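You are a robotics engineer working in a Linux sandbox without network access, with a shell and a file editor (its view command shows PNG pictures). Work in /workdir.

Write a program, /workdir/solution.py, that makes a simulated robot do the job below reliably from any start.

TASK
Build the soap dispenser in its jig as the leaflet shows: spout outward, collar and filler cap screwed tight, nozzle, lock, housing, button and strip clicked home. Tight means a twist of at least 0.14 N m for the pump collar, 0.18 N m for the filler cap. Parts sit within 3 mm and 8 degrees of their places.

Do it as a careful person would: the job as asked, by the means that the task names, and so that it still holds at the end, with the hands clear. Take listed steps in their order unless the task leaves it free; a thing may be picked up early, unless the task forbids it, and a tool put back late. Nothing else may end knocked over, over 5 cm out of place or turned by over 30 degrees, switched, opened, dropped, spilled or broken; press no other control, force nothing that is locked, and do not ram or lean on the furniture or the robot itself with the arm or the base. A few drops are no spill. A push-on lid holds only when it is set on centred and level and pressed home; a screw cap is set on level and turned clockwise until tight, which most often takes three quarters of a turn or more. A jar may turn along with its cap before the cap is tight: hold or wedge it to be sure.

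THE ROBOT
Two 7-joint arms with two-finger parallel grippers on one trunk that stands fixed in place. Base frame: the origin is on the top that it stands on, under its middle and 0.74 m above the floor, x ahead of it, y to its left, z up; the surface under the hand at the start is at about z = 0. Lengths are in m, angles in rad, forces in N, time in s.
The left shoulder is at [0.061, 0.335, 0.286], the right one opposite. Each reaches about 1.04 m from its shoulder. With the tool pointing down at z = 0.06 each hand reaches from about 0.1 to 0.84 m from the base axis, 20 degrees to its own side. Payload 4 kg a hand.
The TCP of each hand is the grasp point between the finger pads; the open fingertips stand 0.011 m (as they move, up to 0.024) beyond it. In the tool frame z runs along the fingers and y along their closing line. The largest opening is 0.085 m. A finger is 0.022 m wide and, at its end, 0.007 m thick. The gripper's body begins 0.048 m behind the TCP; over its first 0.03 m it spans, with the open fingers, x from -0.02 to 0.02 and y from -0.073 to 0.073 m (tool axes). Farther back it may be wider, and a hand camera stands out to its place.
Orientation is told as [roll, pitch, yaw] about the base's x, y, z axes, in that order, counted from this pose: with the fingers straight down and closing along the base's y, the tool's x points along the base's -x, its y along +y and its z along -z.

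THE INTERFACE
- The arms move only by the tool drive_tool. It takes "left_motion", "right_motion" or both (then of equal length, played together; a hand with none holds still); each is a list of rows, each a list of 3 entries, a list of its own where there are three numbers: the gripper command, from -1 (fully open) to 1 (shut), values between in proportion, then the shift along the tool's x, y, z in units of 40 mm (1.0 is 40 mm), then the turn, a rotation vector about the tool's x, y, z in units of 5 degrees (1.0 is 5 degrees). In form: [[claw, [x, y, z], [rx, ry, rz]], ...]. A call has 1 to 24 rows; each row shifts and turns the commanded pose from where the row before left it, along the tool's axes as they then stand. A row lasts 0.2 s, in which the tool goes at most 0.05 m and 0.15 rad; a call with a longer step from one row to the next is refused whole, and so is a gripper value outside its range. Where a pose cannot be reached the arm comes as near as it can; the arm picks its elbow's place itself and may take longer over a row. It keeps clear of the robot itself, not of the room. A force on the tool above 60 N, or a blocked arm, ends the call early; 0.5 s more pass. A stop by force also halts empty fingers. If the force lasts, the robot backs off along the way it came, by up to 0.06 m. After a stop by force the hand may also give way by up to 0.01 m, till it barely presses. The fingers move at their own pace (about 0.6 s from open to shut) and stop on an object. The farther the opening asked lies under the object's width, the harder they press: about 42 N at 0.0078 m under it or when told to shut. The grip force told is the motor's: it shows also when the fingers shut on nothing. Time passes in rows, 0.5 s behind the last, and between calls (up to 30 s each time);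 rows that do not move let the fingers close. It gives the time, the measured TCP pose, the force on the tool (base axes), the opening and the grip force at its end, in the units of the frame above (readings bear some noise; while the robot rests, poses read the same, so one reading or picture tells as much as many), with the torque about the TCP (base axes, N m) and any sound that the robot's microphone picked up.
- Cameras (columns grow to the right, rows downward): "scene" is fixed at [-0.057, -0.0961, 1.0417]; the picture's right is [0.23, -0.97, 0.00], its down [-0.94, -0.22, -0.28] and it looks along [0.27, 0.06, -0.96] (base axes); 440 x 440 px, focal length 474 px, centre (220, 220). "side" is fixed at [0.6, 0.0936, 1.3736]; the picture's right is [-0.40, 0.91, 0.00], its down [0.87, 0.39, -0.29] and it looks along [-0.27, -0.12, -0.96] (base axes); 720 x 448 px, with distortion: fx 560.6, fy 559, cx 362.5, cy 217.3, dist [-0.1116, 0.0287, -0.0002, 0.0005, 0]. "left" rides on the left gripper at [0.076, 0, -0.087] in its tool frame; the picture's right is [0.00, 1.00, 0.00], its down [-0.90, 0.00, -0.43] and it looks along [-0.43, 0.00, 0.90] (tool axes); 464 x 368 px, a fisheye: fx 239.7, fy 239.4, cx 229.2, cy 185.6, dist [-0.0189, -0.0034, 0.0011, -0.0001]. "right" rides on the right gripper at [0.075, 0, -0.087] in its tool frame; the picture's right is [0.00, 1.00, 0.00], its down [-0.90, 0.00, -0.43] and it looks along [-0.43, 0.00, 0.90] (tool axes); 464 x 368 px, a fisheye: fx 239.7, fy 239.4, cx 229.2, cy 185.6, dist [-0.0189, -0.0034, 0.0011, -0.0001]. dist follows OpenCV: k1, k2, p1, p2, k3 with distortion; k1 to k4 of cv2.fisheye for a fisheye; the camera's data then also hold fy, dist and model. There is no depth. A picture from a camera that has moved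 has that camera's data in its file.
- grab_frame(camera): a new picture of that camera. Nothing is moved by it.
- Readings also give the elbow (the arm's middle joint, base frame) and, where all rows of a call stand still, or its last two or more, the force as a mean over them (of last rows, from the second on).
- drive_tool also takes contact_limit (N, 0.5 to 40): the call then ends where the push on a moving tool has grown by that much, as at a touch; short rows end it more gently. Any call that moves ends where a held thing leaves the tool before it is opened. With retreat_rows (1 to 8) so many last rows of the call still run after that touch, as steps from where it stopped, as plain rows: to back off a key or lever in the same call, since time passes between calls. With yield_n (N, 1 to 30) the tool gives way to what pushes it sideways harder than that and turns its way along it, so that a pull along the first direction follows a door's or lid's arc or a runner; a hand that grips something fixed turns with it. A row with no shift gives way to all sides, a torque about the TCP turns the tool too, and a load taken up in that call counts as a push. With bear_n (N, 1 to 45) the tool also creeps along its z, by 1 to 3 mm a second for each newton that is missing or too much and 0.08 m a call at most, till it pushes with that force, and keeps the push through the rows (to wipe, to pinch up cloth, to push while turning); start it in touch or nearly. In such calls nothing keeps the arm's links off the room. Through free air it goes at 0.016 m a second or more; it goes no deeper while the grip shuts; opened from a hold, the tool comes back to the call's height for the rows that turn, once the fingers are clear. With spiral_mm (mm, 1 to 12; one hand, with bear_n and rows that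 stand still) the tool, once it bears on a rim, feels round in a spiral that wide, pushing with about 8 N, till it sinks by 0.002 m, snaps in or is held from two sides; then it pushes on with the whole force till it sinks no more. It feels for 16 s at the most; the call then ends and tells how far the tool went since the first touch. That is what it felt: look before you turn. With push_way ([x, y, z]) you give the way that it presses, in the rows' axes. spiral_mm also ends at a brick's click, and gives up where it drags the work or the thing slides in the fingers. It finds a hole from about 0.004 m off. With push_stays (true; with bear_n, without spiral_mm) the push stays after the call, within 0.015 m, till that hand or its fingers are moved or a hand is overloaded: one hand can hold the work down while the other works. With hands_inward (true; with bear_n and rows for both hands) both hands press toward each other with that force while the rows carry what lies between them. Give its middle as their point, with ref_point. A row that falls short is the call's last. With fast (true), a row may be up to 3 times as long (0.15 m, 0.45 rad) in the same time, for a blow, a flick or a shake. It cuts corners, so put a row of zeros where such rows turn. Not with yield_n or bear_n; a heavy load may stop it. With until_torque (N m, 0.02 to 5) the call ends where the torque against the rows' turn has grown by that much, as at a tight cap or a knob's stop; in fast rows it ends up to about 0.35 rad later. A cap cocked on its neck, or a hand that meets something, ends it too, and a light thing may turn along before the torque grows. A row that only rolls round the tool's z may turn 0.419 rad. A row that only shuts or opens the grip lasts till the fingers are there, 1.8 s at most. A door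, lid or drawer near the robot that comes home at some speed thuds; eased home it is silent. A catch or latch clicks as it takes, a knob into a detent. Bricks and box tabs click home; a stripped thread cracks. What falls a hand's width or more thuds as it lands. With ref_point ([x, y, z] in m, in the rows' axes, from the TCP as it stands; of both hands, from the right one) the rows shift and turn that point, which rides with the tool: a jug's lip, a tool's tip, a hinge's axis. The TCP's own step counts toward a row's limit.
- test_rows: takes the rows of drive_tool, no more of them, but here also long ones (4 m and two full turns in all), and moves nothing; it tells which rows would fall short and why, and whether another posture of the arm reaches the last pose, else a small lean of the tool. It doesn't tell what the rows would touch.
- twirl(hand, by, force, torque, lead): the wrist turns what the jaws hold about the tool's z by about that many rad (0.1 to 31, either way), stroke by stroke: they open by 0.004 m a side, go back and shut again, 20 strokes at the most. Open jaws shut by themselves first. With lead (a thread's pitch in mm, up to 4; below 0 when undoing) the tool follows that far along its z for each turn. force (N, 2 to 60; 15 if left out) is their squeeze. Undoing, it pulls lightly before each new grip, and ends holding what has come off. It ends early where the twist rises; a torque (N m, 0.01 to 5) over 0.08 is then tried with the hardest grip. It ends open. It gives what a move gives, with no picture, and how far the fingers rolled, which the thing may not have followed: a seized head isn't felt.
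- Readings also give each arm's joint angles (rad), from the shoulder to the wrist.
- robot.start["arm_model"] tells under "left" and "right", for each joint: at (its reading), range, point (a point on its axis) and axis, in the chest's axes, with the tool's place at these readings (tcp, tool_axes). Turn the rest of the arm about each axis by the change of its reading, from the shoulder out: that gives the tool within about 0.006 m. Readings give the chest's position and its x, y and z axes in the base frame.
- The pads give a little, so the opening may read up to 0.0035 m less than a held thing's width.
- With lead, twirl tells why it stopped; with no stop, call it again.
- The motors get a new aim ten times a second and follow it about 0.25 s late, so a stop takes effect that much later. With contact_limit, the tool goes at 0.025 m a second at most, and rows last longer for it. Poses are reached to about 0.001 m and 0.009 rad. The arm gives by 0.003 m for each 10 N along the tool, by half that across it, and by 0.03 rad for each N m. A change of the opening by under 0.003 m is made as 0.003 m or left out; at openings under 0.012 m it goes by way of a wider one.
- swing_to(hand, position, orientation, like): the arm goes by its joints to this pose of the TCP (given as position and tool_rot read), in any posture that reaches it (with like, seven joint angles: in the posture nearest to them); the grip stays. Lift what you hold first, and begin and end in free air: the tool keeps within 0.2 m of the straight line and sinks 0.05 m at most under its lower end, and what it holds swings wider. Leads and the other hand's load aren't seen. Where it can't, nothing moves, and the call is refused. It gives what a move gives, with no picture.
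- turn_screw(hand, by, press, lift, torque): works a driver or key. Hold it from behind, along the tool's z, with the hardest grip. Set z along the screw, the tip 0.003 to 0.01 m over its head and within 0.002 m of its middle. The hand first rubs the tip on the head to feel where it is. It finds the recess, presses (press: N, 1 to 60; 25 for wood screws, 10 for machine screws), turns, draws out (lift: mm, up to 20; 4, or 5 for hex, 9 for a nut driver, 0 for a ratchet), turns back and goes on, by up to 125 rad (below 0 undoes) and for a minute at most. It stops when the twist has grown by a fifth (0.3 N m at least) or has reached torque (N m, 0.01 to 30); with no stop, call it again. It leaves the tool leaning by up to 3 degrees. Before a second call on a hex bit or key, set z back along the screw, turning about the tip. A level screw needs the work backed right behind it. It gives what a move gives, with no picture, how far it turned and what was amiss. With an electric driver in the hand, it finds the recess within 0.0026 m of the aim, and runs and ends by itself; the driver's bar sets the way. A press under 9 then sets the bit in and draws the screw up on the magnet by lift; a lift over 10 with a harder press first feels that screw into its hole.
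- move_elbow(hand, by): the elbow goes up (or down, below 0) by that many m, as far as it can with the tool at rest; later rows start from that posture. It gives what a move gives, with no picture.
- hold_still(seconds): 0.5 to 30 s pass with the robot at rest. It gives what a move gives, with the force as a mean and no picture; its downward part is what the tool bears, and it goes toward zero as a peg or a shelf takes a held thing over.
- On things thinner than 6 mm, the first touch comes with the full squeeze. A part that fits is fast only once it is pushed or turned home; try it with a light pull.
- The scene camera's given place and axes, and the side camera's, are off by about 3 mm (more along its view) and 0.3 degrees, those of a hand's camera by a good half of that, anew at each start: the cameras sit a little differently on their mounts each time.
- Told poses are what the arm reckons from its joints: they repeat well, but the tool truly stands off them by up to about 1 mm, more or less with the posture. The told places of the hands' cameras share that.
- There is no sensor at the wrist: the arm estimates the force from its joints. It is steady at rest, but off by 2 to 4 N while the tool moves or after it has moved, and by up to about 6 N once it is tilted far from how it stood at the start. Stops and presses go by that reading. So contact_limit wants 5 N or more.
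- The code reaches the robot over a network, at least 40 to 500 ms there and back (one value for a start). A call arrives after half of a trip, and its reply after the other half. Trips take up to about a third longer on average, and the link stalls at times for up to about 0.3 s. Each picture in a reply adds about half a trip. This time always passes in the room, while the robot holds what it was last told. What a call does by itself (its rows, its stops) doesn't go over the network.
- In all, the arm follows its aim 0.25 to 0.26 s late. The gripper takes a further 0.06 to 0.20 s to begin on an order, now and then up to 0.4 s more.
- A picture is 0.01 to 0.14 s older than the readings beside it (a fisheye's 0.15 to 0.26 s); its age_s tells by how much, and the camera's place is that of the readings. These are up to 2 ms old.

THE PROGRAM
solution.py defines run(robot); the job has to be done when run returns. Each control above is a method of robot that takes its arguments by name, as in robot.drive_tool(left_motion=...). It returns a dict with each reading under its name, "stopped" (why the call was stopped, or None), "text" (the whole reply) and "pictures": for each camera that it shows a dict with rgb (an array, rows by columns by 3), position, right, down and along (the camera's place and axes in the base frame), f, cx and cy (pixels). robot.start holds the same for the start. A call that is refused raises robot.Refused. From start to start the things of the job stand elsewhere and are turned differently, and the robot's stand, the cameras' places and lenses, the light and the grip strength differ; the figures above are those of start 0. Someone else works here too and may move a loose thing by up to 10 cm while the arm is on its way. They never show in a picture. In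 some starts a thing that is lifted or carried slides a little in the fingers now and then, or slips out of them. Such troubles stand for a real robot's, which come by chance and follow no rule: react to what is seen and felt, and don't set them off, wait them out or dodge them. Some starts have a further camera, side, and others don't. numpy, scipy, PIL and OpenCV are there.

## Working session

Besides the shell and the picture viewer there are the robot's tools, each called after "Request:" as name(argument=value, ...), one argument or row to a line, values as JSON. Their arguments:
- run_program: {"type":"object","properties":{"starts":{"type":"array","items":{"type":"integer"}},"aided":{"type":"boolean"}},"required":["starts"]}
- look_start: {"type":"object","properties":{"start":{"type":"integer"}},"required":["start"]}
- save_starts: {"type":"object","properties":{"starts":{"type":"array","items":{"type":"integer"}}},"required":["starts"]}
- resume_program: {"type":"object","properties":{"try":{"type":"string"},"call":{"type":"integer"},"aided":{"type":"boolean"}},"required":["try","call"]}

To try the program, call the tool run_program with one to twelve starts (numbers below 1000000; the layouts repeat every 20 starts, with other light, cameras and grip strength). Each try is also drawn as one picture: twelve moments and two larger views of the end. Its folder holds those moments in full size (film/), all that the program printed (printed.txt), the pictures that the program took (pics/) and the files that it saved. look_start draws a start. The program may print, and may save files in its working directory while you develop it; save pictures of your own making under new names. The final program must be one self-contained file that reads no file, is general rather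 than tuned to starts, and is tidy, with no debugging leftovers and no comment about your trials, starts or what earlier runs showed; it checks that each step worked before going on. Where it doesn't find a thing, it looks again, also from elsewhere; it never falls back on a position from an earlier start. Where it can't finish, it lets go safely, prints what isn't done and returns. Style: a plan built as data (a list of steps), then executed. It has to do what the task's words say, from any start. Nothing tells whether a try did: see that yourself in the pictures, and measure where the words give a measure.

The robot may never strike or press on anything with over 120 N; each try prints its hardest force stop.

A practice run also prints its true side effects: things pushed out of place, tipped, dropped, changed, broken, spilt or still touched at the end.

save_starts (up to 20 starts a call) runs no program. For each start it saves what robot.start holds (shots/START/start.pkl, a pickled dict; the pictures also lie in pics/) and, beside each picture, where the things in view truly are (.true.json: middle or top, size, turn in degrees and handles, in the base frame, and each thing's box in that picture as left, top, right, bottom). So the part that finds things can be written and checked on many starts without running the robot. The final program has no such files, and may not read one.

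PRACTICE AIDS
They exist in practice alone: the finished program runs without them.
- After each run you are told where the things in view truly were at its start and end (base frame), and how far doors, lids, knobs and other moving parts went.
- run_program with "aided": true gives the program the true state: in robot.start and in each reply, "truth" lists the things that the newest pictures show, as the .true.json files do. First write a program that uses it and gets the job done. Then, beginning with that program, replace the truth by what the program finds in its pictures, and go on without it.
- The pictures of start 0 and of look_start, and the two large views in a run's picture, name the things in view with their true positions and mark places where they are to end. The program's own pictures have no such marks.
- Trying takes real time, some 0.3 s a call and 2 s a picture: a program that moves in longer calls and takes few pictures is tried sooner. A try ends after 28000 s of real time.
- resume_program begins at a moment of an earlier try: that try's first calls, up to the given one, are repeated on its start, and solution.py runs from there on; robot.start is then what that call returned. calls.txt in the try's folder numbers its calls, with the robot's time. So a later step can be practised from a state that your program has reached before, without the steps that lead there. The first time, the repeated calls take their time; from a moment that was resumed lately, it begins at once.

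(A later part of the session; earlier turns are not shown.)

```bash
cd /workdir; cat src/i_move.py; cat dev/hooks.py; cat dev/shots.py
```

```text
# ---------------------------------------------------------------- getting about

PARK = {hand: Pose((0.48, 0.41 * side, 0.43), pointing_down(side * np.pi / 2)) for hand, side in SIDES.items()}
HUB = {hand: Pose((0.27, 0.12 * side, 0.33), pointing_down(side * np.pi / 2)) for hand, side in SIDES.items()}
LEVELS = (0.06, 0.07, 0.085, 0.1, 0.115, 0.13, 0.15, 0.17, 0.2, 0.25, 0.31, 0.4)
HEADROOM, CARRY_HEIGHT = 0.06, 0.03
TRAVEL_GAP, BODY_GAP = 0.014, 0.008
SWING_SAG = 0.04


@dataclass
class Load:
    """A held part with its pose in the tool frame and the width that the pads span."""
    part: Part
    pose: Pose
    width: float

    @property
    def points(self):
        shape = self.part.shape
        return self.pose(np.vstack([shape.points, lattice(*zip(shape.low, shape.high), 0.02)]))


@dataclass
class Route:
    """The poses up, across and down, and the joint angles at the end of the way across."""
    up: list
    across: list
    down: list
    joints: np.ndarray


def straightened(pose, share):
    """The pose with the fingers straight down, moved that share of the way to under the wrist."""
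    return Pose(pose.p - share * HAND * pose.R[:, 2] * [1, 1, 0], pointing_down(pose.yaw))


@dataclass
class Traveller:
    """A hand as it sets out: where it is, how far it is open and what it holds."""
    hand: str
    pose: Pose
    joints: np.ndarray
    opening: float
    load: Load = None

    @classmethod
    def of(cls, arm):
        return cls(arm.hand, arm.aim, arm.joints, arm.width, arm.load)

    @cached_property
    def outline(self):
        return np.vstack(hand_shape(round(self.opening, 3)) + ((self.load.points,) if self.load else ()))

    def fits(self, room, pose, margin=TRAVEL_GAP):
        """An empty hand passes over any loose part; a part is carried low, as far as the way is known to be clear."""
        points = pose(self.outline)
        return points[:, 2].min() > (CARRY_HEIGHT if self.load else HEADROOM) and room.gap(points) > margin

    def climbs(self, room, pose, straight):
        """For each level, the poses by which the hand rises to it as far as it can and, if asked, gets straight."""
        way, high = room.way_out(pose, self.opening), pose
        for level in LEVELS:
            higher = pose.moved(way * max(0.0, level - pose.p[2]))
            if room.posture(self.hand, [higher], joints=6) and room.hand_gaps(higher, self.opening)[1] > BODY_GAP:
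                high = higher
            if not straight or pose.tilt > 170 * DEG:
                yield [high]
                continue
            tops = (straightened(high, share).at_least(level) for share in (0, 0.35, 0.7, 1))
            turns = ([high] + high.steps_to(top, 4) for top in tops)
            yield next((turn for turn in turns if room.posture(self.hand, turn[1:])
                        and all(self.fits(room, between, BODY_GAP) for between in turn[1:])), None)

    def route(self, room, goal, swung):
        """The lowest clear route to a goal. A swing sags, and is made with the fingers straight down."""
        sag = SWING_SAG * swung
        for up, down in zip(self.climbs(room, self.pose, swung), self.climbs(room, goal, swung)):
            posture = up and down and room.posture(self.hand, down[::-1] + [goal])
            if not posture:
                continue
            start, end = up[-1], down[-1]
            joints = self.joints if len(up) == 1 else inverse(self.hand, start)
            if swung and min(inverse(self.hand, start)[5], posture[0][5]) < WRIST_BEND:
                continue
            across = joint_path(self.hand, start, end, joints, posture[0], 0.03 if self.load else 0.045)
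            aloft = min(room.gap(pose.at_least(0.25)(self.outline)) for pose in (start, end))
            margin = np.clip(aloft - 0.002, 0.6 * BODY_GAP, TRAVEL_GAP)
            limbs = (limb_points(forward(self.hand, q)[1]) for q in np.linspace(joints, posture[0], 7)[2:])
            if (all(self.fits(room, pose.raised(-sag), margin) for pose in [start] + across)
                    and all(room.gap(points) > 0.06 for points in limbs)):
                return Route(up, across, down[-2::-1] + [goal], posture[0])
        return None


class Mover:
    """Takes the hands from place to place; while one works, the other is parked."""

    def __init__(self, rig, bench):
        self.rig, self.bench = rig, bench

    def room(self, hand, but=None):
        other = other_hand(hand)
        return Room(self.bench.blocks(but) + arm_blocks(other, inverse(other, PARK[other])))

    def draw_in(self):
        """Brings both arms from any start to their parking places."""
        for hand, arm in self.rig.arms.items():
            shoulder = SHOULDER * [1, SIDES[hand], 0]
            high = arm.aim.at_least(0.38)
            arm.go(high, Pose(shoulder + 0.32 * unit(high.p * [1, 1, 0] - shoulder) + UP * high.p[2], high.R))
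        for hand, arm in self.rig.arms.items():
            arm.swing(PARK[hand], inverse(hand, PARK[hand]))

    def parked(self, hand):
        return length(self.rig.arms[hand].aim.p - PARK[hand].p) < 0.02

    def park(self, hand):
        if not self.parked(hand):
            self.travel(self.rig.arms[hand], PARK[hand])

    def take(self, hand):
        """The arm that is to work next."""
        self.park(other_hand(hand))
        return self.rig.arms[hand]

    def over(self, arm, pose, rise):
        """The pose that lies so much higher on the hand's way out."""
        return pose.moved(rise * self.room(arm.hand).way_out(pose, arm.width))

    def rise(self, arm, height):
        arm.go(self.over(arm, arm.aim, max(0.0, height)), step=0.01)

    def admits(self, arm, pose):
        room = self.room(arm.hand)
        return room.posture(arm.hand, [pose]) and Traveller.of(arm).fits(room, pose, TRAVEL_GAP + 0.002)

    def reach(self, arm, goal):
        """Goes to a pose, if need be by way of the middle; false if there is no clear way."""
        return self.proceed(arm, goal) or (self.proceed(arm, HUB[arm.hand]) and self.proceed(arm, goal))

    def travel(self, arm, goal):
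        if not self.reach(arm, goal):
            raise Trouble(f"there is no clear way for the {arm.hand} hand")

    @staticmethod
    def suits_rows(arm, route):
        """Rows that turn the tool far let the elbow drift out, so such ways are gone by the joints."""
        change = abs(route.joints - arm.joints)
        gentle = arm.load and arm.aim.angle_to(route.down[-1]) < 0.8 and change[2] < 0.4 and change.max() < 1.8
        return (change.max() < 0.7 or gentle) and arm.in_reach(route.up + route.across + route.down)

    def proceed(self, arm, goal):
        """Up, across and down; false if there is no such way, or if the arm cannot follow it."""
        room, traveller = self.room(arm.hand), Traveller.of(arm)
        route = traveller.route(room, goal, swung=False)
        swung = not (route and self.suits_rows(arm, route))
        if swung:
            route = traveller.route(room, goal, swung=True)
        if route is None:
            return False
        log('travel', arm.hand, 'swing' if swung else 'rows', len(route.up), len(route.across), len(route.down), 'z', route.up[-1].p[2], route.across[-1].p[2], goal.p, goal.yaw / DEG, 180 - goal.tilt / DEG, arm.joints, route.joints)
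        try:
            arm.go(*route.up, step=0.025)
        except OutOfReach as reason:
            log('   NO WAY UP', reason)
            if not (swung and arm.aim.tilt > 170 * DEG and traveller.fits(room, arm.aim.raised(-SWING_SAG))):
                return False
        try:
            if swung:
                arm.swing(route.across[-1], route.joints)
            else:
                arm.go(*route.across, step=0.049)
            arm.go(*route.down, step=0.025)
        except OutOfReach as reason:
            log('   NO WAY', reason)
            return False
        return True


import pickle, time
np.set_printoptions(suppress=True,linewidth=220)
LOG=open('log.txt','a'); TRUTH={}; NOW={'t':0,'n':0,'pics':0}; SHOTS=[]; HELD=[]
def log(*a):
    print('%d/%d/%.0f'%(NOW['n'],NOW['pics'],NOW['t']),*[np.round(x,3 if abs(x).max()<1 else 2) if isinstance(x,np.ndarray) else (round(float(x),4) if isinstance(x,float) else x) for x in a],file=LOG,flush=True)
def error(part,pose):
    t=TRUTH.get(part.name)
    if t is None: return ''
    return 'ERR %s tilt %s/%.0f yaw %.0f'%(np.round((pose(part.shape.middle)-t['centre'])/MM,1),t['tilt'],np.arccos(np.clip(pose.R[2,2],-1,1))/DEG,wrap(pose.yaw-(t['yaw']+90)*DEG,2*np.pi/(part.ways or 360))/DEG)
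_call=Rig.call
def call(self,control,**k):
    r=_call(self,control,**k); NOW['n']+=1; NOW['t']=r.get('t',NOW['t'])
    if control=='grab_frame':
        NOW['pics']+=1; TRUTH.clear()
        for t in r.get('truth',[]): TRUTH[t['name']]=t
        a=self.arms[k['camera']]; SHOTS.append((NOW['n'],k['camera'],a.pose.p,a.pose.R,a.width,a.mount.p,a.mount.R,a.load and (a.load.part.name,a.load.pose.p,a.load.pose.R),r.get('truth')))
        pickle.dump(SHOTS,open('shots.pkl','wb'))
    elif control!='test_rows':
        for a in self.arms.values():
            if a.load: HELD.append((NOW['n'],NOW['t'],control,a.hand,a.load.part.name,a.pose.p,a.pose.R,a.width,a.force,a.load.pose.p,a.load.pose.R,a.joints,a.reading('gripper_force'),next((t for t in r.get('truth',[]) if t['name']==a.load.part.name),None)))
        if 'left the tool' in r['text'] or NOW['n']%20==0: pickle.dump(HELD,open('held.pkl','wb'))
        e=' | '.join(l for l in r['text'].split('\n') if l and not l.startswith(('t:','left_','right_','chest','left joints','right joints','hardest press','stops so far')))
        if e: log('   >',control,e[:200])
    return r
Rig.call=call
BENCHES=[]
_examine_locate=locate
def locate(spotters,bench,part,place):
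    BENCHES.append(dict(pic=NOW['pics'],n=len(spotters),part=part.name,place=place,board=(bench.board.p,bench.board.R),plate=(bench.plate.p,bench.plate.R),leaflet=bench.leaflet and (bench.leaflet.p,bench.leaflet.R),
        loose={q.name:(P.p,P.R) for q,P in bench.loose.items()},seated=[q.name for q in bench.seated],views=[s.view.number for s in spotters],record=RECORD[-1]))
    pickle.dump(BENCHES,open('benches.pkl','wb'))
    return _examine_locate(spotters,bench,part,place)
_look=Arm.look
def look(self):
    v=_look(self); v.number=NOW['pics']; return v
Arm.look=look
RECORD=[[]]
_js=Scout.jig_spotters
def jig_spotters(self):
    RECORD.append([v.number for v in self.record]); return _js(self)
Scout.jig_spotters=jig_spotters
exec(open('/workdir/dev/vis.py').read())
import pickle,re
PARTS={p.name:p for p in KIT}
def log(*a): pass
def error(*a): return ''
class Run:
    def __init__(s,d):
        s.d=d if d.startswith('/') else '/workdir/runs/'+d; s.S=pickle.load(open(s.d+'/shots.pkl','rb')); s.files=sorted(glob.glob(s.d+'/pics/*.png'),key=lambda f:int(os.path.basename(f).split('_')[0])); s.files=[f for f in s.files if not os.path.basename(f).startswith('000_')]
        s.lines=[(int(l.split('/')[1]),l.split(' ',1)[1].strip()) for l in open(s.d+'/log.txt')]
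    def view(s,k):
        n,h,p,R,w,mp,mR,load,truth=s.S[k-1]; v=View(loadpic(s.files[k-1]),Pose(p,R),w,Pose(mp,mR)); v.hand=h; v.name='%s#%d'%(s.d.split('start')[1],k)
        v.load=load and Load(PARTS[load[0]],Pose(load[1],load[2]),w); v.truth={t['name']:t for t in truth or []}; return v
    def find(s,word): return [(k,t) for k,t in s.lines if t.startswith(word)]
    def jig(s):
        t=s.find('calib')[-1][1]; return Pose(np.array([float(x) for x in re.findall(r'\[([^\]]*)\]',t)[3].split()])*MM)
def crop(v,point,r,size=200,pix=()):
    return cv2.resize(draw(v,pix,size/2/r,(v.project(point),r)),(size,size))
def show(tiles,n): save('/workdir/pics/t.png',grid(tiles,n))
```

```bash
cd /workdir; cat src/h_find.py
```

```text
# ---------------------------------------------------------------- finding the jig and the leaflet

CELL = 0.004
MAP = np.stack(np.meshgrid(np.arange(-0.1, 1.1, CELL), np.arange(-0.7, 0.8, CELL), [0.0]), -1)[:, :, 0]


def top_views(views, pictures, height):
    """The pictures laid on a level map; NaN where a camera does not see it."""
    pixels = [view.project(MAP + UP * height) for view in views]
    return np.array([np.where(view.lookup(view.open, at), view.lookup(picture, at), np.nan)
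                     for view, picture, at in zip(views, pictures, pixels)], np.float32)


def best_match(chart, pattern, yaws):
    """The level pose at which a pattern, a function of x and y, agrees best with a map, and how well."""
    reach = 75
    cells = np.stack(np.meshgrid(*[np.arange(-reach, reach + 1) * CELL] * 2), -1)
    found = []
    for yaw in yaws:
        kernel = pattern(*np.moveaxis(cells @ rot_z(yaw)[:2, :2], -1, 0)).astype(np.float32)
        merit = cv2.filter2D(chart, -1, kernel / abs(kernel).sum(), borderType=cv2.BORDER_CONSTANT)
        found.append((merit.max(), Pose(MAP.reshape(-1, 3)[merit.argmax()], rot_z(yaw))))
    return max(found, key=first)


def find_jig(views):
    """The jig's wooden rim shows where it is."""
    def rim(x, y):
        out = np.maximum(abs(x) - 0.056, abs(y) - 0.15)
        return np.select([out < -0.022, out < 0, out < 0.016], [-0.5, 1, -0.5], 0)

    wood = [(view.tone[..., 0] > 0.2) & (view.tone[..., 1] < -0.04) for view in views]
    layers = top_views(views, wood, 0.01)
    chart = np.nansum(2 * layers - 1, 0) / np.isfinite(layers).sum(0).clip(1)
    merit, pose = best_match(chart.astype(np.float32), rim, np.arange(-40, 41, 4) * DEG)
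    if merit < 0.35:
        raise Trouble("the jig is not in sight")
    view = min(views, key=lambda v: length(v.pose.p - pose.p) - v.sees(pose(BOARD.points)).mean())
    return settle([view], pose, [(BOARD, Pose())], play(6, 6, yaw=3), play(3, 3, 1, yaw=3))[0]


def calibrate(views, board):
    """The camera's mount and the poses of board and plate, from views of the jig all round one wrist roll."""
    level = Pose(R=views[0].told.R.T @ views[0].tool.R)

    def remount(values):
        """A roll cannot tell a camera turned about the vertical from a turned jig, so that turn is left out."""
        return level @ Pose(values[:3], rot_about([*values[3:5], 0])) @ level.inv()

    def shifted(pose, tilt, values):
        return pose.changed(np.r_[values[:2], 0, tilt, values[2]])

    seen = [settle([view], board, [(BOARD, Pose())], play(9, 9, 5), play(3, 3, 3, yaw=1))[0] for view in views]
    board = plate = Pose(np.mean([pose.p for pose in seen], 0) * [1, 1, 0], seen[0].R)
    mount = Pose(np.mean([(board.p - pose.p) @ view.told.R for pose, view in zip(seen, views)], 0))
    spreads = [0.003] * 3 + [0.005] * 2 + [0.003] * 2 + [0.003, 0.003, 0.01] * 2
    for _ in range(3):
        pairs = []
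        for view in views:
            view.set_mount(mount)
            pairs += [(Tracing(view, board, [(BOARD, Pose())], [(PLATE, plate)]),
                       lambda v, eye=view.pose: (eye @ remount(v)).inv() @ shifted(board, v[5:7], v[7:10])),
                      (Tracing(view, plate, [(PLATE, Pose())], [(BOARD, board)]),
                       lambda v, eye=view.pose: (eye @ remount(v)).inv() @ shifted(plate, v[5:7], v[10:]))]
        fit = fit_edges(pairs, spreads, np.zeros(13), (3, 2, 1))
        mount = mount @ remount(fit.values)
        board, plate = shifted(board, (0, 0), fit.values[7:10]), shifted(plate, (0, 0), fit.values[10:])
    if fit.support < 0.3:
        raise Trouble("the jig does not look as it should")
    log('calib', mount.p/MM, turn_vector(mount.R)*1000, 'sup', fit.support, 'tilt', fit.values[5:7]*1000, board.p/MM, (plate.p-board.p)/MM, board.yaw/DEG, plate.yaw/DEG)
    return mount, board, plate


def find_leaflet(views, board):
    """The leaflet is the large thing that covers the mat in every view."""
    def foot(x, y):
        out = np.maximum(-x, abs(y) - 0.21)
        return np.select([x > 0.12, out < -0.03, out < 0, out < 0.016], [0, 0.3, 1, -1], 0)

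    layers = top_views(views, [view.marks for view in views], 0.0)
    chart = np.where(np.isfinite(layers).any(0), np.nan_to_num(layers, nan=1.0).min(0), 0)
    x, y, _ = np.moveaxis(board.inv()(MAP), -1, 0)
    chart[(x > 0.375) | (y < OWN_SIDE[0]) | (y > OWN_SIDE[1])] = 0
    merit, pose = best_match(chart.astype(np.float32), foot, np.arange(-45, 46, 3) * DEG)
    if merit < 0.4:
        return None
    front = [view for view in views if (pose @ LEAFLET_FACE.pose).inv()(view.pose.p)[2] > 0.05]
    return settle(front, pose, [(Shape(LEAFLET_FACE), Pose())], play(8, 12, yaw=2.3), play(10, 10, 2, yaw=3))[0]


# ---------------------------------------------------------------- telling the loose parts by outline and colour

BORDER = 4
FLANGE_FLANKS = np.array(list(product([*range(-11, -5), *range(6, 12)], [0], range(27, 32)))) * MM
GONE, MATCH, LONE_MATCH = 0.24, 0.4, 0.55


def window(picture, corner, shape):
    """A patch of a picture, with zeros where it juts out."""
    shift = np.float32([[1, 0, -corner[0]], [0, 1, -corner[1]]])
    return cv2.warpAffine(picture, shift, tuple(shape[1::-1]), flags=cv2.INTER_NEAREST)


def colour_miss(part, tones):
    """How far the better half of some pixels lies from a part's colour."""
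    hue = np.percentile(length(tones[:, :2] - part.tone[:2]), 40) / (0.07 + 0.3 * length(part.tone[:2]))
    return 0.1 * hue ** 2 + min(0.2, (0.15 if part.mirrors else 0.5) * (np.median(tones[:, 2]) - part.tone[2]) ** 2)


def colour_fits(part, tones):
    return np.percentile(length(tones[:, :2] - part.tone[:2]), 10) < 0.1 + 0.3 * length(part.tone[:2])


class Spotter:
    """Looks for parts in one view, in the pixels that nothing known accounts for.

    On the jig a part shows only against an earlier view from the same place.
    """

    def __init__(self, view, bench, before=None):
        self.view, self.bench = view, bench
        x, y, _ = np.moveaxis(bench.board.inv()(view.mat_points()), -1, 0)
        red, blue = view.tone[..., 0], view.tone[..., 1]
        line = (y < OWN_SIDE[0] + 0.04) & (blue < -0.08) & (red > 0) & (red < -0.95 * blue)
        self.marks = view.marks * (view.open & (x < 0.375) & (y < OWN_SIDE[1]))
        self.strike(line.astype(np.uint8))
        fixed = self.strike(view.cover(bench.fixtures()))
        if before:
            self.marks[fixed] = (view.changes(before) * view.open)[fixed]

    def strike(self, mask):
        struck = cv2.dilate(mask, np.ones((3, 3), np.uint8)) > 0
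        self.marks[struck & (self.marks > 0)] = 0
        return struck

    def strike_parts(self, placed):
        self.strike(self.view.cover([(part.shape, pose) for part, pose in placed]))

    def filling(self, part, pose):
        """The marked less the unmarked area within a part's outline."""
        mask, corner = self.view.patch(part.outline(pose), part.shape.breaks, pose, 0)
        return window(self.marks, corner, mask.shape)[mask > 0].sum() * self.view.pixel_size(pose.p) ** 2

    def match(self, part, pose, reach):
        """How well a part's outline fits within so many pixels of a pose, where, and how much of it is in sight."""
        view, middle = self.view, pose(part.shape.middle)
        way = view.pose.p - middle
        if length(way[:2]) > 1.2 * way[2] or not view.sees(middle):
            return 0.0, pose, 0.0
        mask, corner = view.patch(part.outline(pose), part.shape.breaks, pose, BORDER)
        rim = cv2.dilate(mask, cv2.getStructuringElement(cv2.MORPH_ELLIPSE, (7, 7))) - mask
        kernel = np.float32(mask / mask.sum() - rim / rim.sum()) / 2
        field = window(self.marks, corner - reach, np.add(mask.shape, 2 * reach))
        _, merit, _, at = cv2.minMaxLoc(cv2.matchTemplate(field, kernel, cv2.TM_CCORR))
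        shift = np.array(at) - reach
        marks = window(self.marks, corner + shift, mask.shape)
        shown = (mask > 0) & (marks > 0)
        if shown.any():
            merit -= colour_miss(part, window(view.tone, corner + shift, mask.shape)[shown])
        there = view.ground(view.project(middle) + shift, middle[2])
        return merit, pose.moved(there - middle), (marks[mask + rim > 0] != 0).mean()

    def patches(self, slant):
        """The marked patches on our side of the line, as middle pixel, extent in pixels, area and tones."""
        view = self.view
        solid = cv2.morphologyEx(np.uint8(self.marks > 0), cv2.MORPH_OPEN, np.ones((2, 2), np.uint8))
        count, labels, stats, centres = cv2.connectedComponentsWithStats(solid)
        for k in range(1, count):
            spot = view.ground(centres[k], 0.012)
            area, way = stats[k, cv2.CC_STAT_AREA] * view.pixel_size(spot) ** 2, view.pose.p - spot
            if area > 7e-5 and length(way[:2]) < slant * way[2] and self.bench.owns(spot):
                yield centres[k], stats[k, 2:4].max(), area, view.tone[labels == k]

    def guesses(self, parts, slant):
        """For each patch, the best pose of each part that it could be."""
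        for (pixel, extent, area, tones), part in product(self.patches(slant), parts):
            size = np.sort(part.shape.size)
            if area > 0.3 * size[0] * size[1] and colour_fits(part, tones):
                reach = 2 + int(max(0, extent - size[2] / self.view.pixel_size(self.view.ground(pixel, 0.012))) / 2)
                for rest in part.rests:
                    yield part, self.best_turn(part, rest, pixel, min(reach, 30))

    def best_turn(self, part, rest, pixel, reach):
        spot = self.view.ground(pixel, rest(part.shape.middle)[2]) * [1, 1, 0]

        def tried(yaw):
            return *self.match(part, Pose(spot, rot_z(yaw)) @ rest, reach), yaw

        ways = part.ways if rest is part.rests[0] else 1
        if ways == 0:
            return tried(0.0)[1]
        best = max(map(tried, np.arange(0, 360 / ways, 15) * DEG), key=first)
        return max([best] + [tried(best[3] + turn * DEG) for turn in (-5, 5)], key=first)[1]


def verdict(spotters, part, pose):
    """How well the views that show the place bear out a part there; NaN if none shows it."""
    merits, _, shares = zip(*[spotter.match(part, pose, 2) for spotter in spotters])
    weights = [(share > 0.6) * share ** 4 / s.view.pixel_size(pose.p) ** 2 for share, s in zip(shares, spotters)]
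    return np.average(merits / np.maximum(shares, 0.6), weights=weights) if any(weights) else np.nan


def share_out(guesses):
    """At most one place for each part and one part for each place, with the highest merit in all."""
    places, best = [], {}
    for merit, part, pose in sorted(guesses, key=lambda guess: -guess[0]):
        middle = pose(part.shape.middle) * [1, 1, 0]
        near = [k for k, (spot, radius) in enumerate(places) if length(spot - middle) < radius]
        if not near:
            places.append((middle, 0.006 + np.median(part.shape.size) / 2))
        best.setdefault((KIT.index(part), near[0] if near else len(places) - 1), (merit, pose))
    merits = np.zeros((len(KIT), len(places)))
    for pair, (merit, _) in best.items():
        merits[pair] = merit
    return [(KIT[pair[0]], best[pair][1]) for pair in zip(*linear_sum_assignment(-merits)) if pair in best]


def take_stock(bench, spotters):
    """Forgets the parts that the views show to be gone, and looks for those whose places are not known."""
    for part, pose in list(bench.loose.items()):
        if verdict(spotters, part, pose) < GONE:
            bench.lose(part)
    known, least = list(bench.loose.items()), MATCH if len(spotters) > 2 else LONE_MATCH
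    for slant in (0.6, 1.2):
        for spotter in spotters:
            spotter.strike_parts(known)
        guesses = [(verdict(spotters, part, pose) * 0.6 ** bench.doubts(part, pose(part.shape.middle)), part, pose)
                   for spotter in spotters for part, pose in spotter.guesses(bench.missing(), slant)
                   if bench.owns(pose.p)]
        known = share_out([guess for guess in guesses if guess[0] > least])
        bench.loose.update(known)
    for spotter in spotters:
        spotter.strike_parts(known)


def leftovers(bench, spotters, part):
    """The places of patches that nothing accounts for and that could be a part, the likeliest first."""
    size, found, places = np.sort(part.shape.size), [], []
    for spotter in spotters:
        for pixel, _, area, tones in spotter.patches(1.0):
            place = spotter.view.ground(pixel, 0.015)
            if area > 0.2 * size[0] * size[1] and colour_fits(part, tones):
                miss = colour_miss(part, tones) + 0.1 * abs(np.log(area / size[1] / size[2]))
                found.append((miss + 0.3 * bench.doubts(part, place), place))
    for _, place in sorted(found, key=first):
        if all(length(place - other) > 0.04 for other in places):
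            places.append(place)
    return places


def close_fits(view, bench, part):
    """A loose part's exact pose from a close view, for each of its rests and ends, with the merits, best first."""
    others, spotter = bench.things(but=part), Spotter(view, bench)
    pixel = view.project(bench.loose[part](part.shape.middle))
    found = []
    for rest in part.rests:
        lying = rest is not part.rests[0]
        rough = spotter.best_turn(part, rest, pixel, 9)
        swing = (lying or part.ways > 0) * min(20, 0.006 / length(part.shape.size[:2]) / DEG)
        for turn in (0.0, np.pi) if lying or part.ways == 1 else (0.0,):
            middle = Pose(rough(part.shape.middle))
            shown = Pose(R=rot_z(turn)) @ middle.inv() @ rough
            there, fit = settle([view], middle, [(part.shape, shown)], play(3, 3, yaw=swing), play(3, 3, yaw=swing), others)
            merit, pose, share = spotter.match(part, there @ shown, 1)
            if part.mirrors and lying:
                merit, pose, share = max((spotter.match(part, there.changed(play(yaw=nudge)) @ shown, 4)
                                          for nudge in range(-12, 13, 2)), key=first)
                flanks = view.lookup(spotter.marks, view.project(pose(FLANGE_FLANKS))).mean()
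                found.append((1.6 * merit / max(share, 0.6) + 0.3 * flanks, pose))
            else:
                found.append((fit.support + merit / max(share, 0.6), there @ shown))
    return sorted(found, key=lambda trial: -trial[0])


# ---------------------------------------------------------------- a part that may lie any way up

def tumbles(part):
    """Orientations from which one is near any that a part can have, in sets that differ only in their heading."""
    for tilt, spin in product(np.arange(0, 181, 30) * DEG, np.arange(0, 360 / (part.ways or 360), 45) * DEG):
        level = np.sin(tilt) < 0.1
        if not (level and spin):
            yaws = np.arange(0, 360 / (part.ways or 360) if level else 360, 20) * DEG
            yield [rot_z(yaw) @ rot_x(tilt) @ rot_z(spin) for yaw in yaws]


def climb(merit, middle, moves):
    """The best pose that steps of these sizes, and then smaller ones, lead to."""
    best = merit(middle)
    for scale in (1, 0.5, 0.25):
        for _ in range(4):
            last = middle
            for move in np.diag(moves * scale)[moves > 0]:
                for trial in (middle.changed(move), middle.changed(-move)):
                    if (value := merit(trial)) > best:
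                        best, middle = value, trial
                        break
            if middle is last:
                break
    return best, middle


def tidied(part, middle):
    """A part's pose for a pose of its middle: on the mat if it is near it, and a round one with its x level."""
    up = middle.R[:, 2] * (-1 if part.reversible and middle.tilt > np.pi / 2 else 1)
    tilt, yaw = np.arccos(np.clip(up[2], -1, 1)), np.arctan2(up[0], -up[1])
    pose = Pose(middle.p, middle.R if part.ways else rot_z(yaw) @ rot_x(tilt)) @ Pose(-part.shape.middle)
    height = pose(part.shape.points)[:, 2].min()
    if height > 0.003:
        return pose
    if tilt < 8 * DEG:
        return Pose(middle.p * [1, 1, 0], rot_z(pose.yaw)) @ part.rests[0]
    return pose.raised(-height)


def locate(spotters, bench, part, place):
    """The poses that a part near a place may have, by its outline and then its edges, with the merits, best first.

    A part neither floats nor sinks into what it lies on.
    """
    shape, centred, turning = part.shape, Pose(-part.shape.middle), float(part.ways > 0)
    others, views = bench.things(but=part), [spotter.view for spotter in spotters]
    room, skin = Room(bench.blocks(but=part) + [MAT]), centred(shape.edges(UP + MM, 0.006)[0])

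    def lowered(middle):
        for _ in range(5):
            middle = middle.raised(-room.gap(middle(skin)))
        return middle

    def misfit(middle):
        return max(0.0, abs(room.gap(middle(skin))) - 0.0015)

    def merit(middle):
        return (sum(spotter.filling(part, middle @ centred) for spotter in spotters)
                - 0.3 * len(spotters) * misfit(middle) * np.median(shape.size))

    spots = place * [1, 1, 0] + lattice((-0.03, 0.03), (-0.03, 0.03), (0.006, 0.1), 0.004)
    votes = sum(s.view.lookup(cv2.blur(s.marks, (int(np.median(shape.size) / s.view.pixel_size(place)),) * 2),
                              s.view.project(spots)) for s in spotters)
    spot = spots[np.argmax(votes - 10 * length(spots - place))]
    trials = [max((lowered(Pose(spot + UP * shape.size.max() / 2, turn)) for turn in turns), key=merit)
              for turns in tumbles(part)]
    found = []
    for _, middle in sorted((climb(merit, trial, play(4, 4, 4, 12, 12, 12 * turning))
                             for trial in sorted(trials, key=merit)[-14:]), key=first, reverse=True)[:8]:
        for flip in (play(), play(roll=180), play(pitch=180), play(yaw=180))[:4 if turning else 2]:
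            there = middle.changed(flip)
            if not any(there.angle_to(other) < 8 * DEG and length(there.p - other.p) < 0.003 for _, other in found):
                for _ in range(2):
                    there, fit = settle(views, there, [(shape, centred)], play(), play(3, 3, 3, 8, 8, 8 * turning), others)
                found.append((fit, there))
    count = np.mean([fit.count for fit, _ in found]) + 1
    merits = [0.25 + (fit.support - 0.25) * fit.count / count - 40 * misfit(there)
              + np.nan_to_num(verdict(spotters, part, there @ centred)) for fit, there in found]
    return sorted(zip(merits, (tidied(part, there) for _, there in found)), key=first, reverse=True)
```

```bash
cd /workdir; for s in 2 3 4 7 11 13 18; do echo "=== $s"; grep -E "INJECT|TROUBLE|examine|search" runs/026_start$s/log.txt | cut -c1-200 | head -22; done
```

```text
=== 2
130/25/290 INJECT lock barrel [0.479 0.004 0.13 ] (array([110.,   8.,   9.]), 86)
130/25/290 TROUBLE lock barrel INJECTED
137/26/306 search lock barrel 1 missing []
152/29/356 examine lock barrel 3 [ 0.476 -0.013  0.009] [1.07 1.07 0.98 0.96] ERR [-1.7 -0.7  0.8] tilt 86/90 yaw 0
190/32/438 examine lock barrel 3 [0.469 0.022 0.016] [1.11 1.1  1.1  0.85] ERR [-1.3 -0.1  0. ] tilt 0/0 yaw -0
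246/38/544 INJECT soap nozzle [0.397 0.166 0.115] (array([ 40., 333.,  12.]), 90)
246/38/544 TROUBLE soap nozzle INJECTED
254/39/552 search soap nozzle 1 missing []
268/42/585 examine soap nozzle 3 [0.406 0.305 0.013] [1.38 1.33 1.24 1.21] ERR [0.3 0.  0.6] tilt 90/91 yaw -2
315/47/735 examine soap nozzle 3 [0.405 0.283 0.006] [1.35 1.35 1.24 1.23] ERR [-0.6  0.6  1.2] tilt 90/83 yaw 3
424/51/1082 TROUBLE soap nozzle it could not be made ready
576/57/1567 INJECT push button [0.45  0.22  0.115] (array([ 86., 234.,   8.]), 0)
576/57/1567 TROUBLE soap nozzle INJECTED
583/58/1578 search push button 1 missing []
597/61/1635 examine push button 3 [0.452 0.214 0.008] [1.48 1.47 1.46 1.46] ERR [-0.  -0.7 -0.5] tilt 0/0 yaw 0
605/61/1681 TROUBLE soap nozzle the fingers did not close on it as expected
622/64/1737 examine push button 3 [0.452 0.213 0.008] [0.266 0.248 0.19  0.084] ERR [-43.5 -41.9  24.6] tilt 0/91 yaw 0
626/65/1747 search push button 1 missing []
640/68/1805 examine push button 3 [0.46  0.313 0.008] [1.47 1.45 1.45 1.45] ERR [-0.4 -1.2 -0.5] tilt 0/0 yaw 0
679/71/1919 examine push button 3 [0.451 0.22  0.008] [1.47 1.47 1.47 1.47] ERR [-0.3 -0.5 -0.5] tilt 0/0 yaw -0
717/74/2026 examine push button 3 [0.45  0.22  0.008] [1.46 1.45 1.45 1.45] ERR [-0.4 -0.8 -0.5] tilt 0/0 yaw -0
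756/77/2136 examine push button 3 [0.45  0.22  0.008] [1.48 1.48 1.47 1.47] ERR [ 0.1 -1.  -0.5] tilt 0/0 yaw 0
=== 3
183/27/383 INJECT lock barrel [ 0.458 -0.269  0.13 ] (array([  84., -167.,    9.]), 86)
183/27/383 TROUBLE lock barrel INJECTED
191/28/392 search lock barrel 1 missing []
205/31/429 examine lock barrel 3 [ 0.451 -0.235  0.009] [1.17 1.17 1.11 1.11] ERR [0.6 0.6 0.8] tilt 86/83 yaw 0
241/34/510 examine lock barrel 3 [ 0.47  -0.149  0.016] [1.04 1.04 1.03 1.01] ERR [1.  0.2 0. ] tilt 0/0 yaw 0
251/35/535 TROUBLE lock barrel the fingers did not close on it as expected
268/38/565 examine lock barrel 3 [ 0.47  -0.151  0.016] [1.06 0.95 0.95 0.93] ERR [1.  0.2 0. ] tilt 0/0 yaw 0
324/44/671 INJECT soap nozzle [0.447 0.194 0.2  ] (array([-97., 320.,  20.]), 89)
324/44/671 TROUBLE soap nozzle INJECTED
331/45/688 search soap nozzle 1 missing []
340/48/715 examine soap nozzle 3 [0.267 0.26  0.013] [1.26 1.21 1.16 1.09] ERR [1.6 3.8 6.7] tilt 89/91 yaw 4
381/52/839 examine soap nozzle 3 [0.271 0.255 0.027] [0.143 0.13  0.111 0.109] ERR [ 86.7 137.3  -4.9] tilt 89/150 yaw -104
386/53/856 search soap nozzle 1 missing ['soap nozzle']
400/56/884 examine soap nozzle 3 [0.229 0.097 0.015] [1.34 1.33 1.24 1.19] ERR [-0.4  1.9  5.9] tilt 89/88 yaw -3
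436/59/1011 search soap nozzle 1 missing ['soap nozzle']
450/62/1042 examine soap nozzle 3 [0.233 0.044 0.015] [1.33 1.25 1.21 1.21] ERR [0.2 3.7 6.9] tilt 90/90 yaw -0
491/66/1149 examine soap nozzle 3 [0.242 0.042 0.027] [0.198 0.197 0.196 0.193] ERR [59.9 10.9 -1.3] tilt 90/38 yaw -60
495/67/1160 search soap nozzle 1 missing ['soap nozzle']
504/69/1188 search soap nozzle 2 missing ['soap nozzle']
518/72/1227 examine soap nozzle 3 [ 0.24  -0.006  0.015] [1.09 1.09 1.06 1.06] ERR [4.5 3.8 6.5] tilt 90/81 yaw 74
533/75/1267 examine soap nozzle 3 [ 0.25  -0.015  0.026] [0.942 0.782 0.556 0.555] ERR [2.4 0.6 5.3] tilt 90/87 yaw 4
533/75/1267 TROUBLE soap nozzle it could not be made ready
=== 4
125/25/261 TROUBLE lock barrel the fingers did not close on it as expected
222/34/434 INJECT soap nozzle [0.553 0.275 0.1  ] (array([ 57., 172.,   6.]), 90)
222/34/434 TROUBLE soap nozzle INJECTED
229/35/443 search soap nozzle 1 missing []
251/40/497 examine soap nozzle 5 [0.471 0.254 0.006] [1.33 1.32 1.18 1.17] ERR [-1.   0.   1.4] tilt 90/83 yaw 1
362/45/821 search pump housing 1 missing []
407/47/1013 INJECT pump body [0.467 0.315 0.115] (array([  3., 170.,  20.]), 180)
407/47/1013 TROUBLE soap nozzle INJECTED
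414/48/1025 search pump body 1 missing ['pump body']
436/53/1077 examine pump body 5 [0.413 0.25  0.015] [1.18 1.18 1.1  1.1 ] ERR [-0.4 -0.  13.3] tilt 180/0 yaw -1
459/58/1148 examine pump body 5 [0.419 0.251 0.033] [1.34 1.34 1.34 1.34] ERR [-0.4  0.  -0.2] tilt 180/180 yaw -1
481/58/1209 TROUBLE soap nozzle the fingers cannot get at it
488/59/1246 search soap nozzle 1 missing []
510/64/1300 examine soap nozzle 5 [0.472 0.253 0.006] [1.37 1.37 1.25 1.23] ERR [-1.1  0.1  1.3] tilt 90/83 yaw 1
510/64/1300 TROUBLE soap nozzle the fingers cannot get at it
516/65/1341 search soap nozzle 1 missing []
538/70/1395 examine soap nozzle 5 [0.473 0.254 0.006] [1.34 1.19 1.18 1.09] ERR [-0.7  0.3  1.3] tilt 90/83 yaw 2
538/70/1395 TROUBLE soap nozzle the fingers cannot get at it
544/71/1436 search soap nozzle 1 missing []
566/76/1490 examine soap nozzle 5 [0.472 0.254 0.006] [1.35 1.34 1.27 1.18] ERR [-1.   0.2  1.3] tilt 90/83 yaw 1
566/76/1490 TROUBLE soap nozzle the fingers cannot get at it
572/77/1532 search soap nozzle 1 missing []
=== 7
205/32/398 INJECT soap nozzle [0.256 0.138 0.115] (array([-117.,  142.,    6.]), 90)
205/32/398 TROUBLE soap nozzle INJECTED
212/33/412 search soap nozzle 1 missing []
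227/36/456 examine soap nozzle 3 [0.297 0.169 0.006] [1.25 1.21 1.17 0.92] ERR [-0.8  0.6  1.4] tilt 90/78 yaw -4
272/38/617 INJECT pump body [0.248 0.083 0.115] (array([-164.,   61.,   20.]), 0)
272/38/617 TROUBLE soap nozzle INJECTED
279/39/635 search pump body 1 missing []
279/39/635 TROUBLE soap nozzle the fingers cannot get at it
285/40/660 search soap nozzle 1 missing []
299/43/694 examine soap nozzle 3 [0.298 0.17  0.006] [1.27 1.26 1.22 1.2 ] ERR [-0.8 -0.6  1.6] tilt 90/89 yaw -1
299/43/694 TROUBLE soap nozzle the fingers cannot get at it
305/44/736 search soap nozzle 1 missing []
320/47/779 examine soap nozzle 3 [0.297 0.169 0.006] [1.02 1.01 0.98 0.96] ERR [-2.3 -3.5  7.5] tilt 90/92 yaw 19
359/50/866 examine soap nozzle 3 [0.53  0.07  0.013] [1.13 1.1  1.1  1.08] ERR [-5.2 -3.5  7.5] tilt 90/89 yaw -143
398/53/952 examine soap nozzle 3 [0.53  0.069 0.013] [1.17 1.16 0.99 0.98] ERR [-0.8  1.8  1.3] tilt 90/92 yaw 0
398/53/952 TROUBLE soap nozzle the fingers cannot get at it
405/54/1006 search soap nozzle 1 missing []
419/57/1040 examine soap nozzle 3 [0.535 0.073 0.006] [1.26 1.25 1.13 1.11] ERR [-1.4 -0.2  1.9] tilt 90/91 yaw 0
419/57/1040 TROUBLE soap nozzle the fingers cannot get at it
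425/58/1083 search soap nozzle 1 missing []
439/61/1116 examine soap nozzle 3 [0.533 0.071 0.006] [1.22 1.19 1.13 1.11] ERR [-1.4 -0.2  2.1] tilt 90/92 yaw 0
439/61/1116 TROUBLE soap nozzle the fingers cannot get at it
=== 11
131/25/322 TROUBLE lock barrel it slipped in the fingers
138/26/341 search lock barrel 1 missing ['lock barrel']
152/29/377 examine lock barrel 3 [ 0.173 -0.031  0.015] [1.17 1.17 1.16 0.78] ERR [2.4 1.1 0.1] tilt 180/179 yaw 0
167/32/436 examine lock barrel 3 [ 0.176 -0.03   0.016] [1.13 1.13 1.12 0.67] ERR [2.  1.2 0.1] tilt 180/180 yaw 0
204/35/545 examine lock barrel 3 [ 0.31  -0.041  0.01 ] [1.25 1.22 1.19 1.16] ERR [2.4 1.2 0.6] tilt 86/88 yaw 0
241/38/633 examine lock barrel 3 [ 0.31  -0.06   0.016] [1.14 1.04 1.03 1.01] ERR [2.3 0.5 0. ] tilt 0/0 yaw 0
298/44/751 TROUBLE soap nozzle it slipped in the fingers
306/45/765 search soap nozzle 1 missing []
321/48/809 examine soap nozzle 3 [0.317 0.127 0.006] [1.28 1.28 1.26 1.16] ERR [2.3 0.5 1.5] tilt 90/86 yaw -1
348/49/904 TROUBLE soap nozzle the fingers cannot get at it
355/50/949 search soap nozzle 1 missing []
370/53/993 examine soap nozzle 3 [0.318 0.127 0.006] [1.33 1.32 1.28 1.2 ] ERR [2.3 0.6 1.4] tilt 90/88 yaw 0
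370/53/993 TROUBLE soap nozzle the fingers cannot get at it
377/54/1042 search soap nozzle 1 missing []
391/57/1078 examine soap nozzle 3 [0.318 0.128 0.006] [1.38 1.38 1.37 1.28] ERR [ 0.2 -0.9  1.3] tilt 90/84 yaw -2
391/57/1078 TROUBLE soap nozzle the fingers cannot get at it
397/58/1120 search soap nozzle 1 missing []
411/61/1157 examine soap nozzle 3 [0.317 0.127 0.006] [1.4  1.4  1.35 1.24] ERR [ 0.2 -1.   1. ] tilt 90/86 yaw -1
411/61/1157 TROUBLE soap nozzle the fingers cannot get at it
417/62/1199 search soap nozzle 1 missing []
431/65/1236 examine soap nozzle 3 [0.318 0.127 0.006] [1.41 1.23 1.21 1.21] ERR [ 0.1 -1.   1.1] tilt 90/85 yaw -0
431/65/1236 TROUBLE soap nozzle the fingers cannot get at it
=== 13
114/24/223 TROUBLE lock barrel the fingers cannot get at it
119/25/232 search lock barrel 1 missing []
161/27/314 INJECT lock barrel [0.305 0.002 0.13 ] (array([-100.,  -67.,    9.]), 86)
161/27/314 TROUBLE lock barrel INJECTED
167/28/326 search lock barrel 1 missing []
181/31/360 examine lock barrel 3 [0.318 0.012 0.009] [1.31 1.3  1.1  1.08] ERR [ 0.2 -0.2  0.1] tilt 86/86 yaw -0
218/34/434 examine lock barrel 3 [0.309 0.018 0.016] [1.27 1.27 1.11 0.95] ERR [-0.2 -0.9  0. ] tilt 0/0 yaw 0
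329/42/637 TROUBLE soap nozzle it slipped in the fingers
338/43/655 search soap nozzle 1 missing ['soap nozzle']
352/46/685 examine soap nozzle 3 [0.561 0.267 0.015] [1.25 1.08 1.01 0.97] ERR [ 0.7 -0.3  0.4] tilt 90/89 yaw 1
368/49/737 examine soap nozzle 3 [0.573 0.261 0.006] [0.893 0.882 0.822 0.807] ERR [1.3 2.1 5.6] tilt 90/72 yaw -61
373/50/753 search soap nozzle 1 missing ['soap nozzle']
387/53/784 examine soap nozzle 3 [0.575 0.263 0.015] [1.31 1.11 0.94 0.93] ERR [ 0.7 -0.3  1. ] tilt 90/90 yaw 1
387/53/784 TROUBLE soap nozzle the fingers cannot get at it
393/54/799 search soap nozzle 1 missing ['soap nozzle']
407/57/830 examine soap nozzle 3 [0.575 0.263 0.015] [1.28 1.23 1.   0.9 ] ERR [ 0.6 -0.3  0.6] tilt 90/90 yaw 1
423/60/885 examine soap nozzle 3 [0.573 0.261 0.007] [0.903 0.863 0.856 0.841] ERR [ 1.8 -2.  10.1] tilt 90/68 yaw -6
439/63/936 examine soap nozzle 3 [0.574 0.259 0.016] [1.26 1.04 1.03 1.01] ERR [ 0.6 -0.3  0.5] tilt 90/91 yaw 0
477/66/1022 examine soap nozzle 3 [0.53  0.259 0.006] [1.32 1.32 1.31 1.26] ERR [ 0.2 -1.3  1. ] tilt 90/85 yaw 2
477/66/1022 TROUBLE soap nozzle the fingers cannot get at it
483/67/1052 search soap nozzle 1 missing []
497/70/1084 examine soap nozzle 3 [0.53  0.256 0.006] [1.32 1.31 1.3  1.3 ] ERR [ 0.2 -1.1  1.1] tilt 90/85 yaw 3
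=== 18
129/25/246 INJECT lock barrel [ 0.257 -0.003  0.115] (array([-115.,   17.,   16.]), 180)
129/25/246 TROUBLE lock barrel INJECTED
137/26/265 search lock barrel 1 missing []
151/29/299 examine lock barrel 3 [0.253 0.046 0.016] [1.17 1.17 1.16 0.77] ERR [ 0.8 -0.1  0.2] tilt 180/179 yaw 0
188/32/406 examine lock barrel 3 [ 0.41 -0.23  0.01] [1.22 1.21 1.2  1.17] ERR [0.8 0.6 0.7] tilt 86/83 yaw 0
225/35/485 examine lock barrel 3 [ 0.43  -0.19   0.016] [1.17 1.17 1.16 1.04] ERR [0.9 0.5 0. ] tilt 0/0 yaw 0
284/41/574 INJECT soap nozzle [0.43  0.27  0.115] (array([ 67., 236.,  13.]), 0)
284/41/574 TROUBLE soap nozzle INJECTED
291/42/585 search soap nozzle 1 missing []
305/45/614 examine soap nozzle 3 [0.433 0.265 0.013] [1.22 1.22 0.98 0.98] ERR [ 0.5 -0.8 -0.5] tilt 0/0 yaw -0
364/53/706 TROUBLE pump body it seems to have shifted in the fingers
441/61/819 INJECT check valve [0.479 0.047 0.115] (array([ 85., -42.,   6.]), 105)
441/61/819 TROUBLE check valve INJECTED
448/62/830 search check valve 1 missing []
462/65/860 examine check valve 3 [ 0.453 -0.018  0.01 ] [0.876 0.865 0.82  0.805] ERR [ 2.6 -3.7  3.8] tilt 105/0 yaw -0
467/66/885 search check valve 1 missing ['check valve']
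481/69/914 examine check valve 3 [ 0.453 -0.014  0.015] [1.43 1.4  0.89 0.88] ERR [ 1.1 -0.3  0.9] tilt 105/108 yaw -0
481/69/914 TROUBLE check valve the fingers cannot get at it
487/70/956 search check valve 1 missing ['check valve']
501/73/985 examine check valve 3 [ 0.453 -0.014  0.015] [1.41 1.4  0.91 0.83] ERR [ 1.2 -0.1  0.7] tilt 105/106 yaw 0
501/73/985 TROUBLE check valve the fingers cannot get at it
507/74/1026 search check valve 1 missing ['check valve']
```

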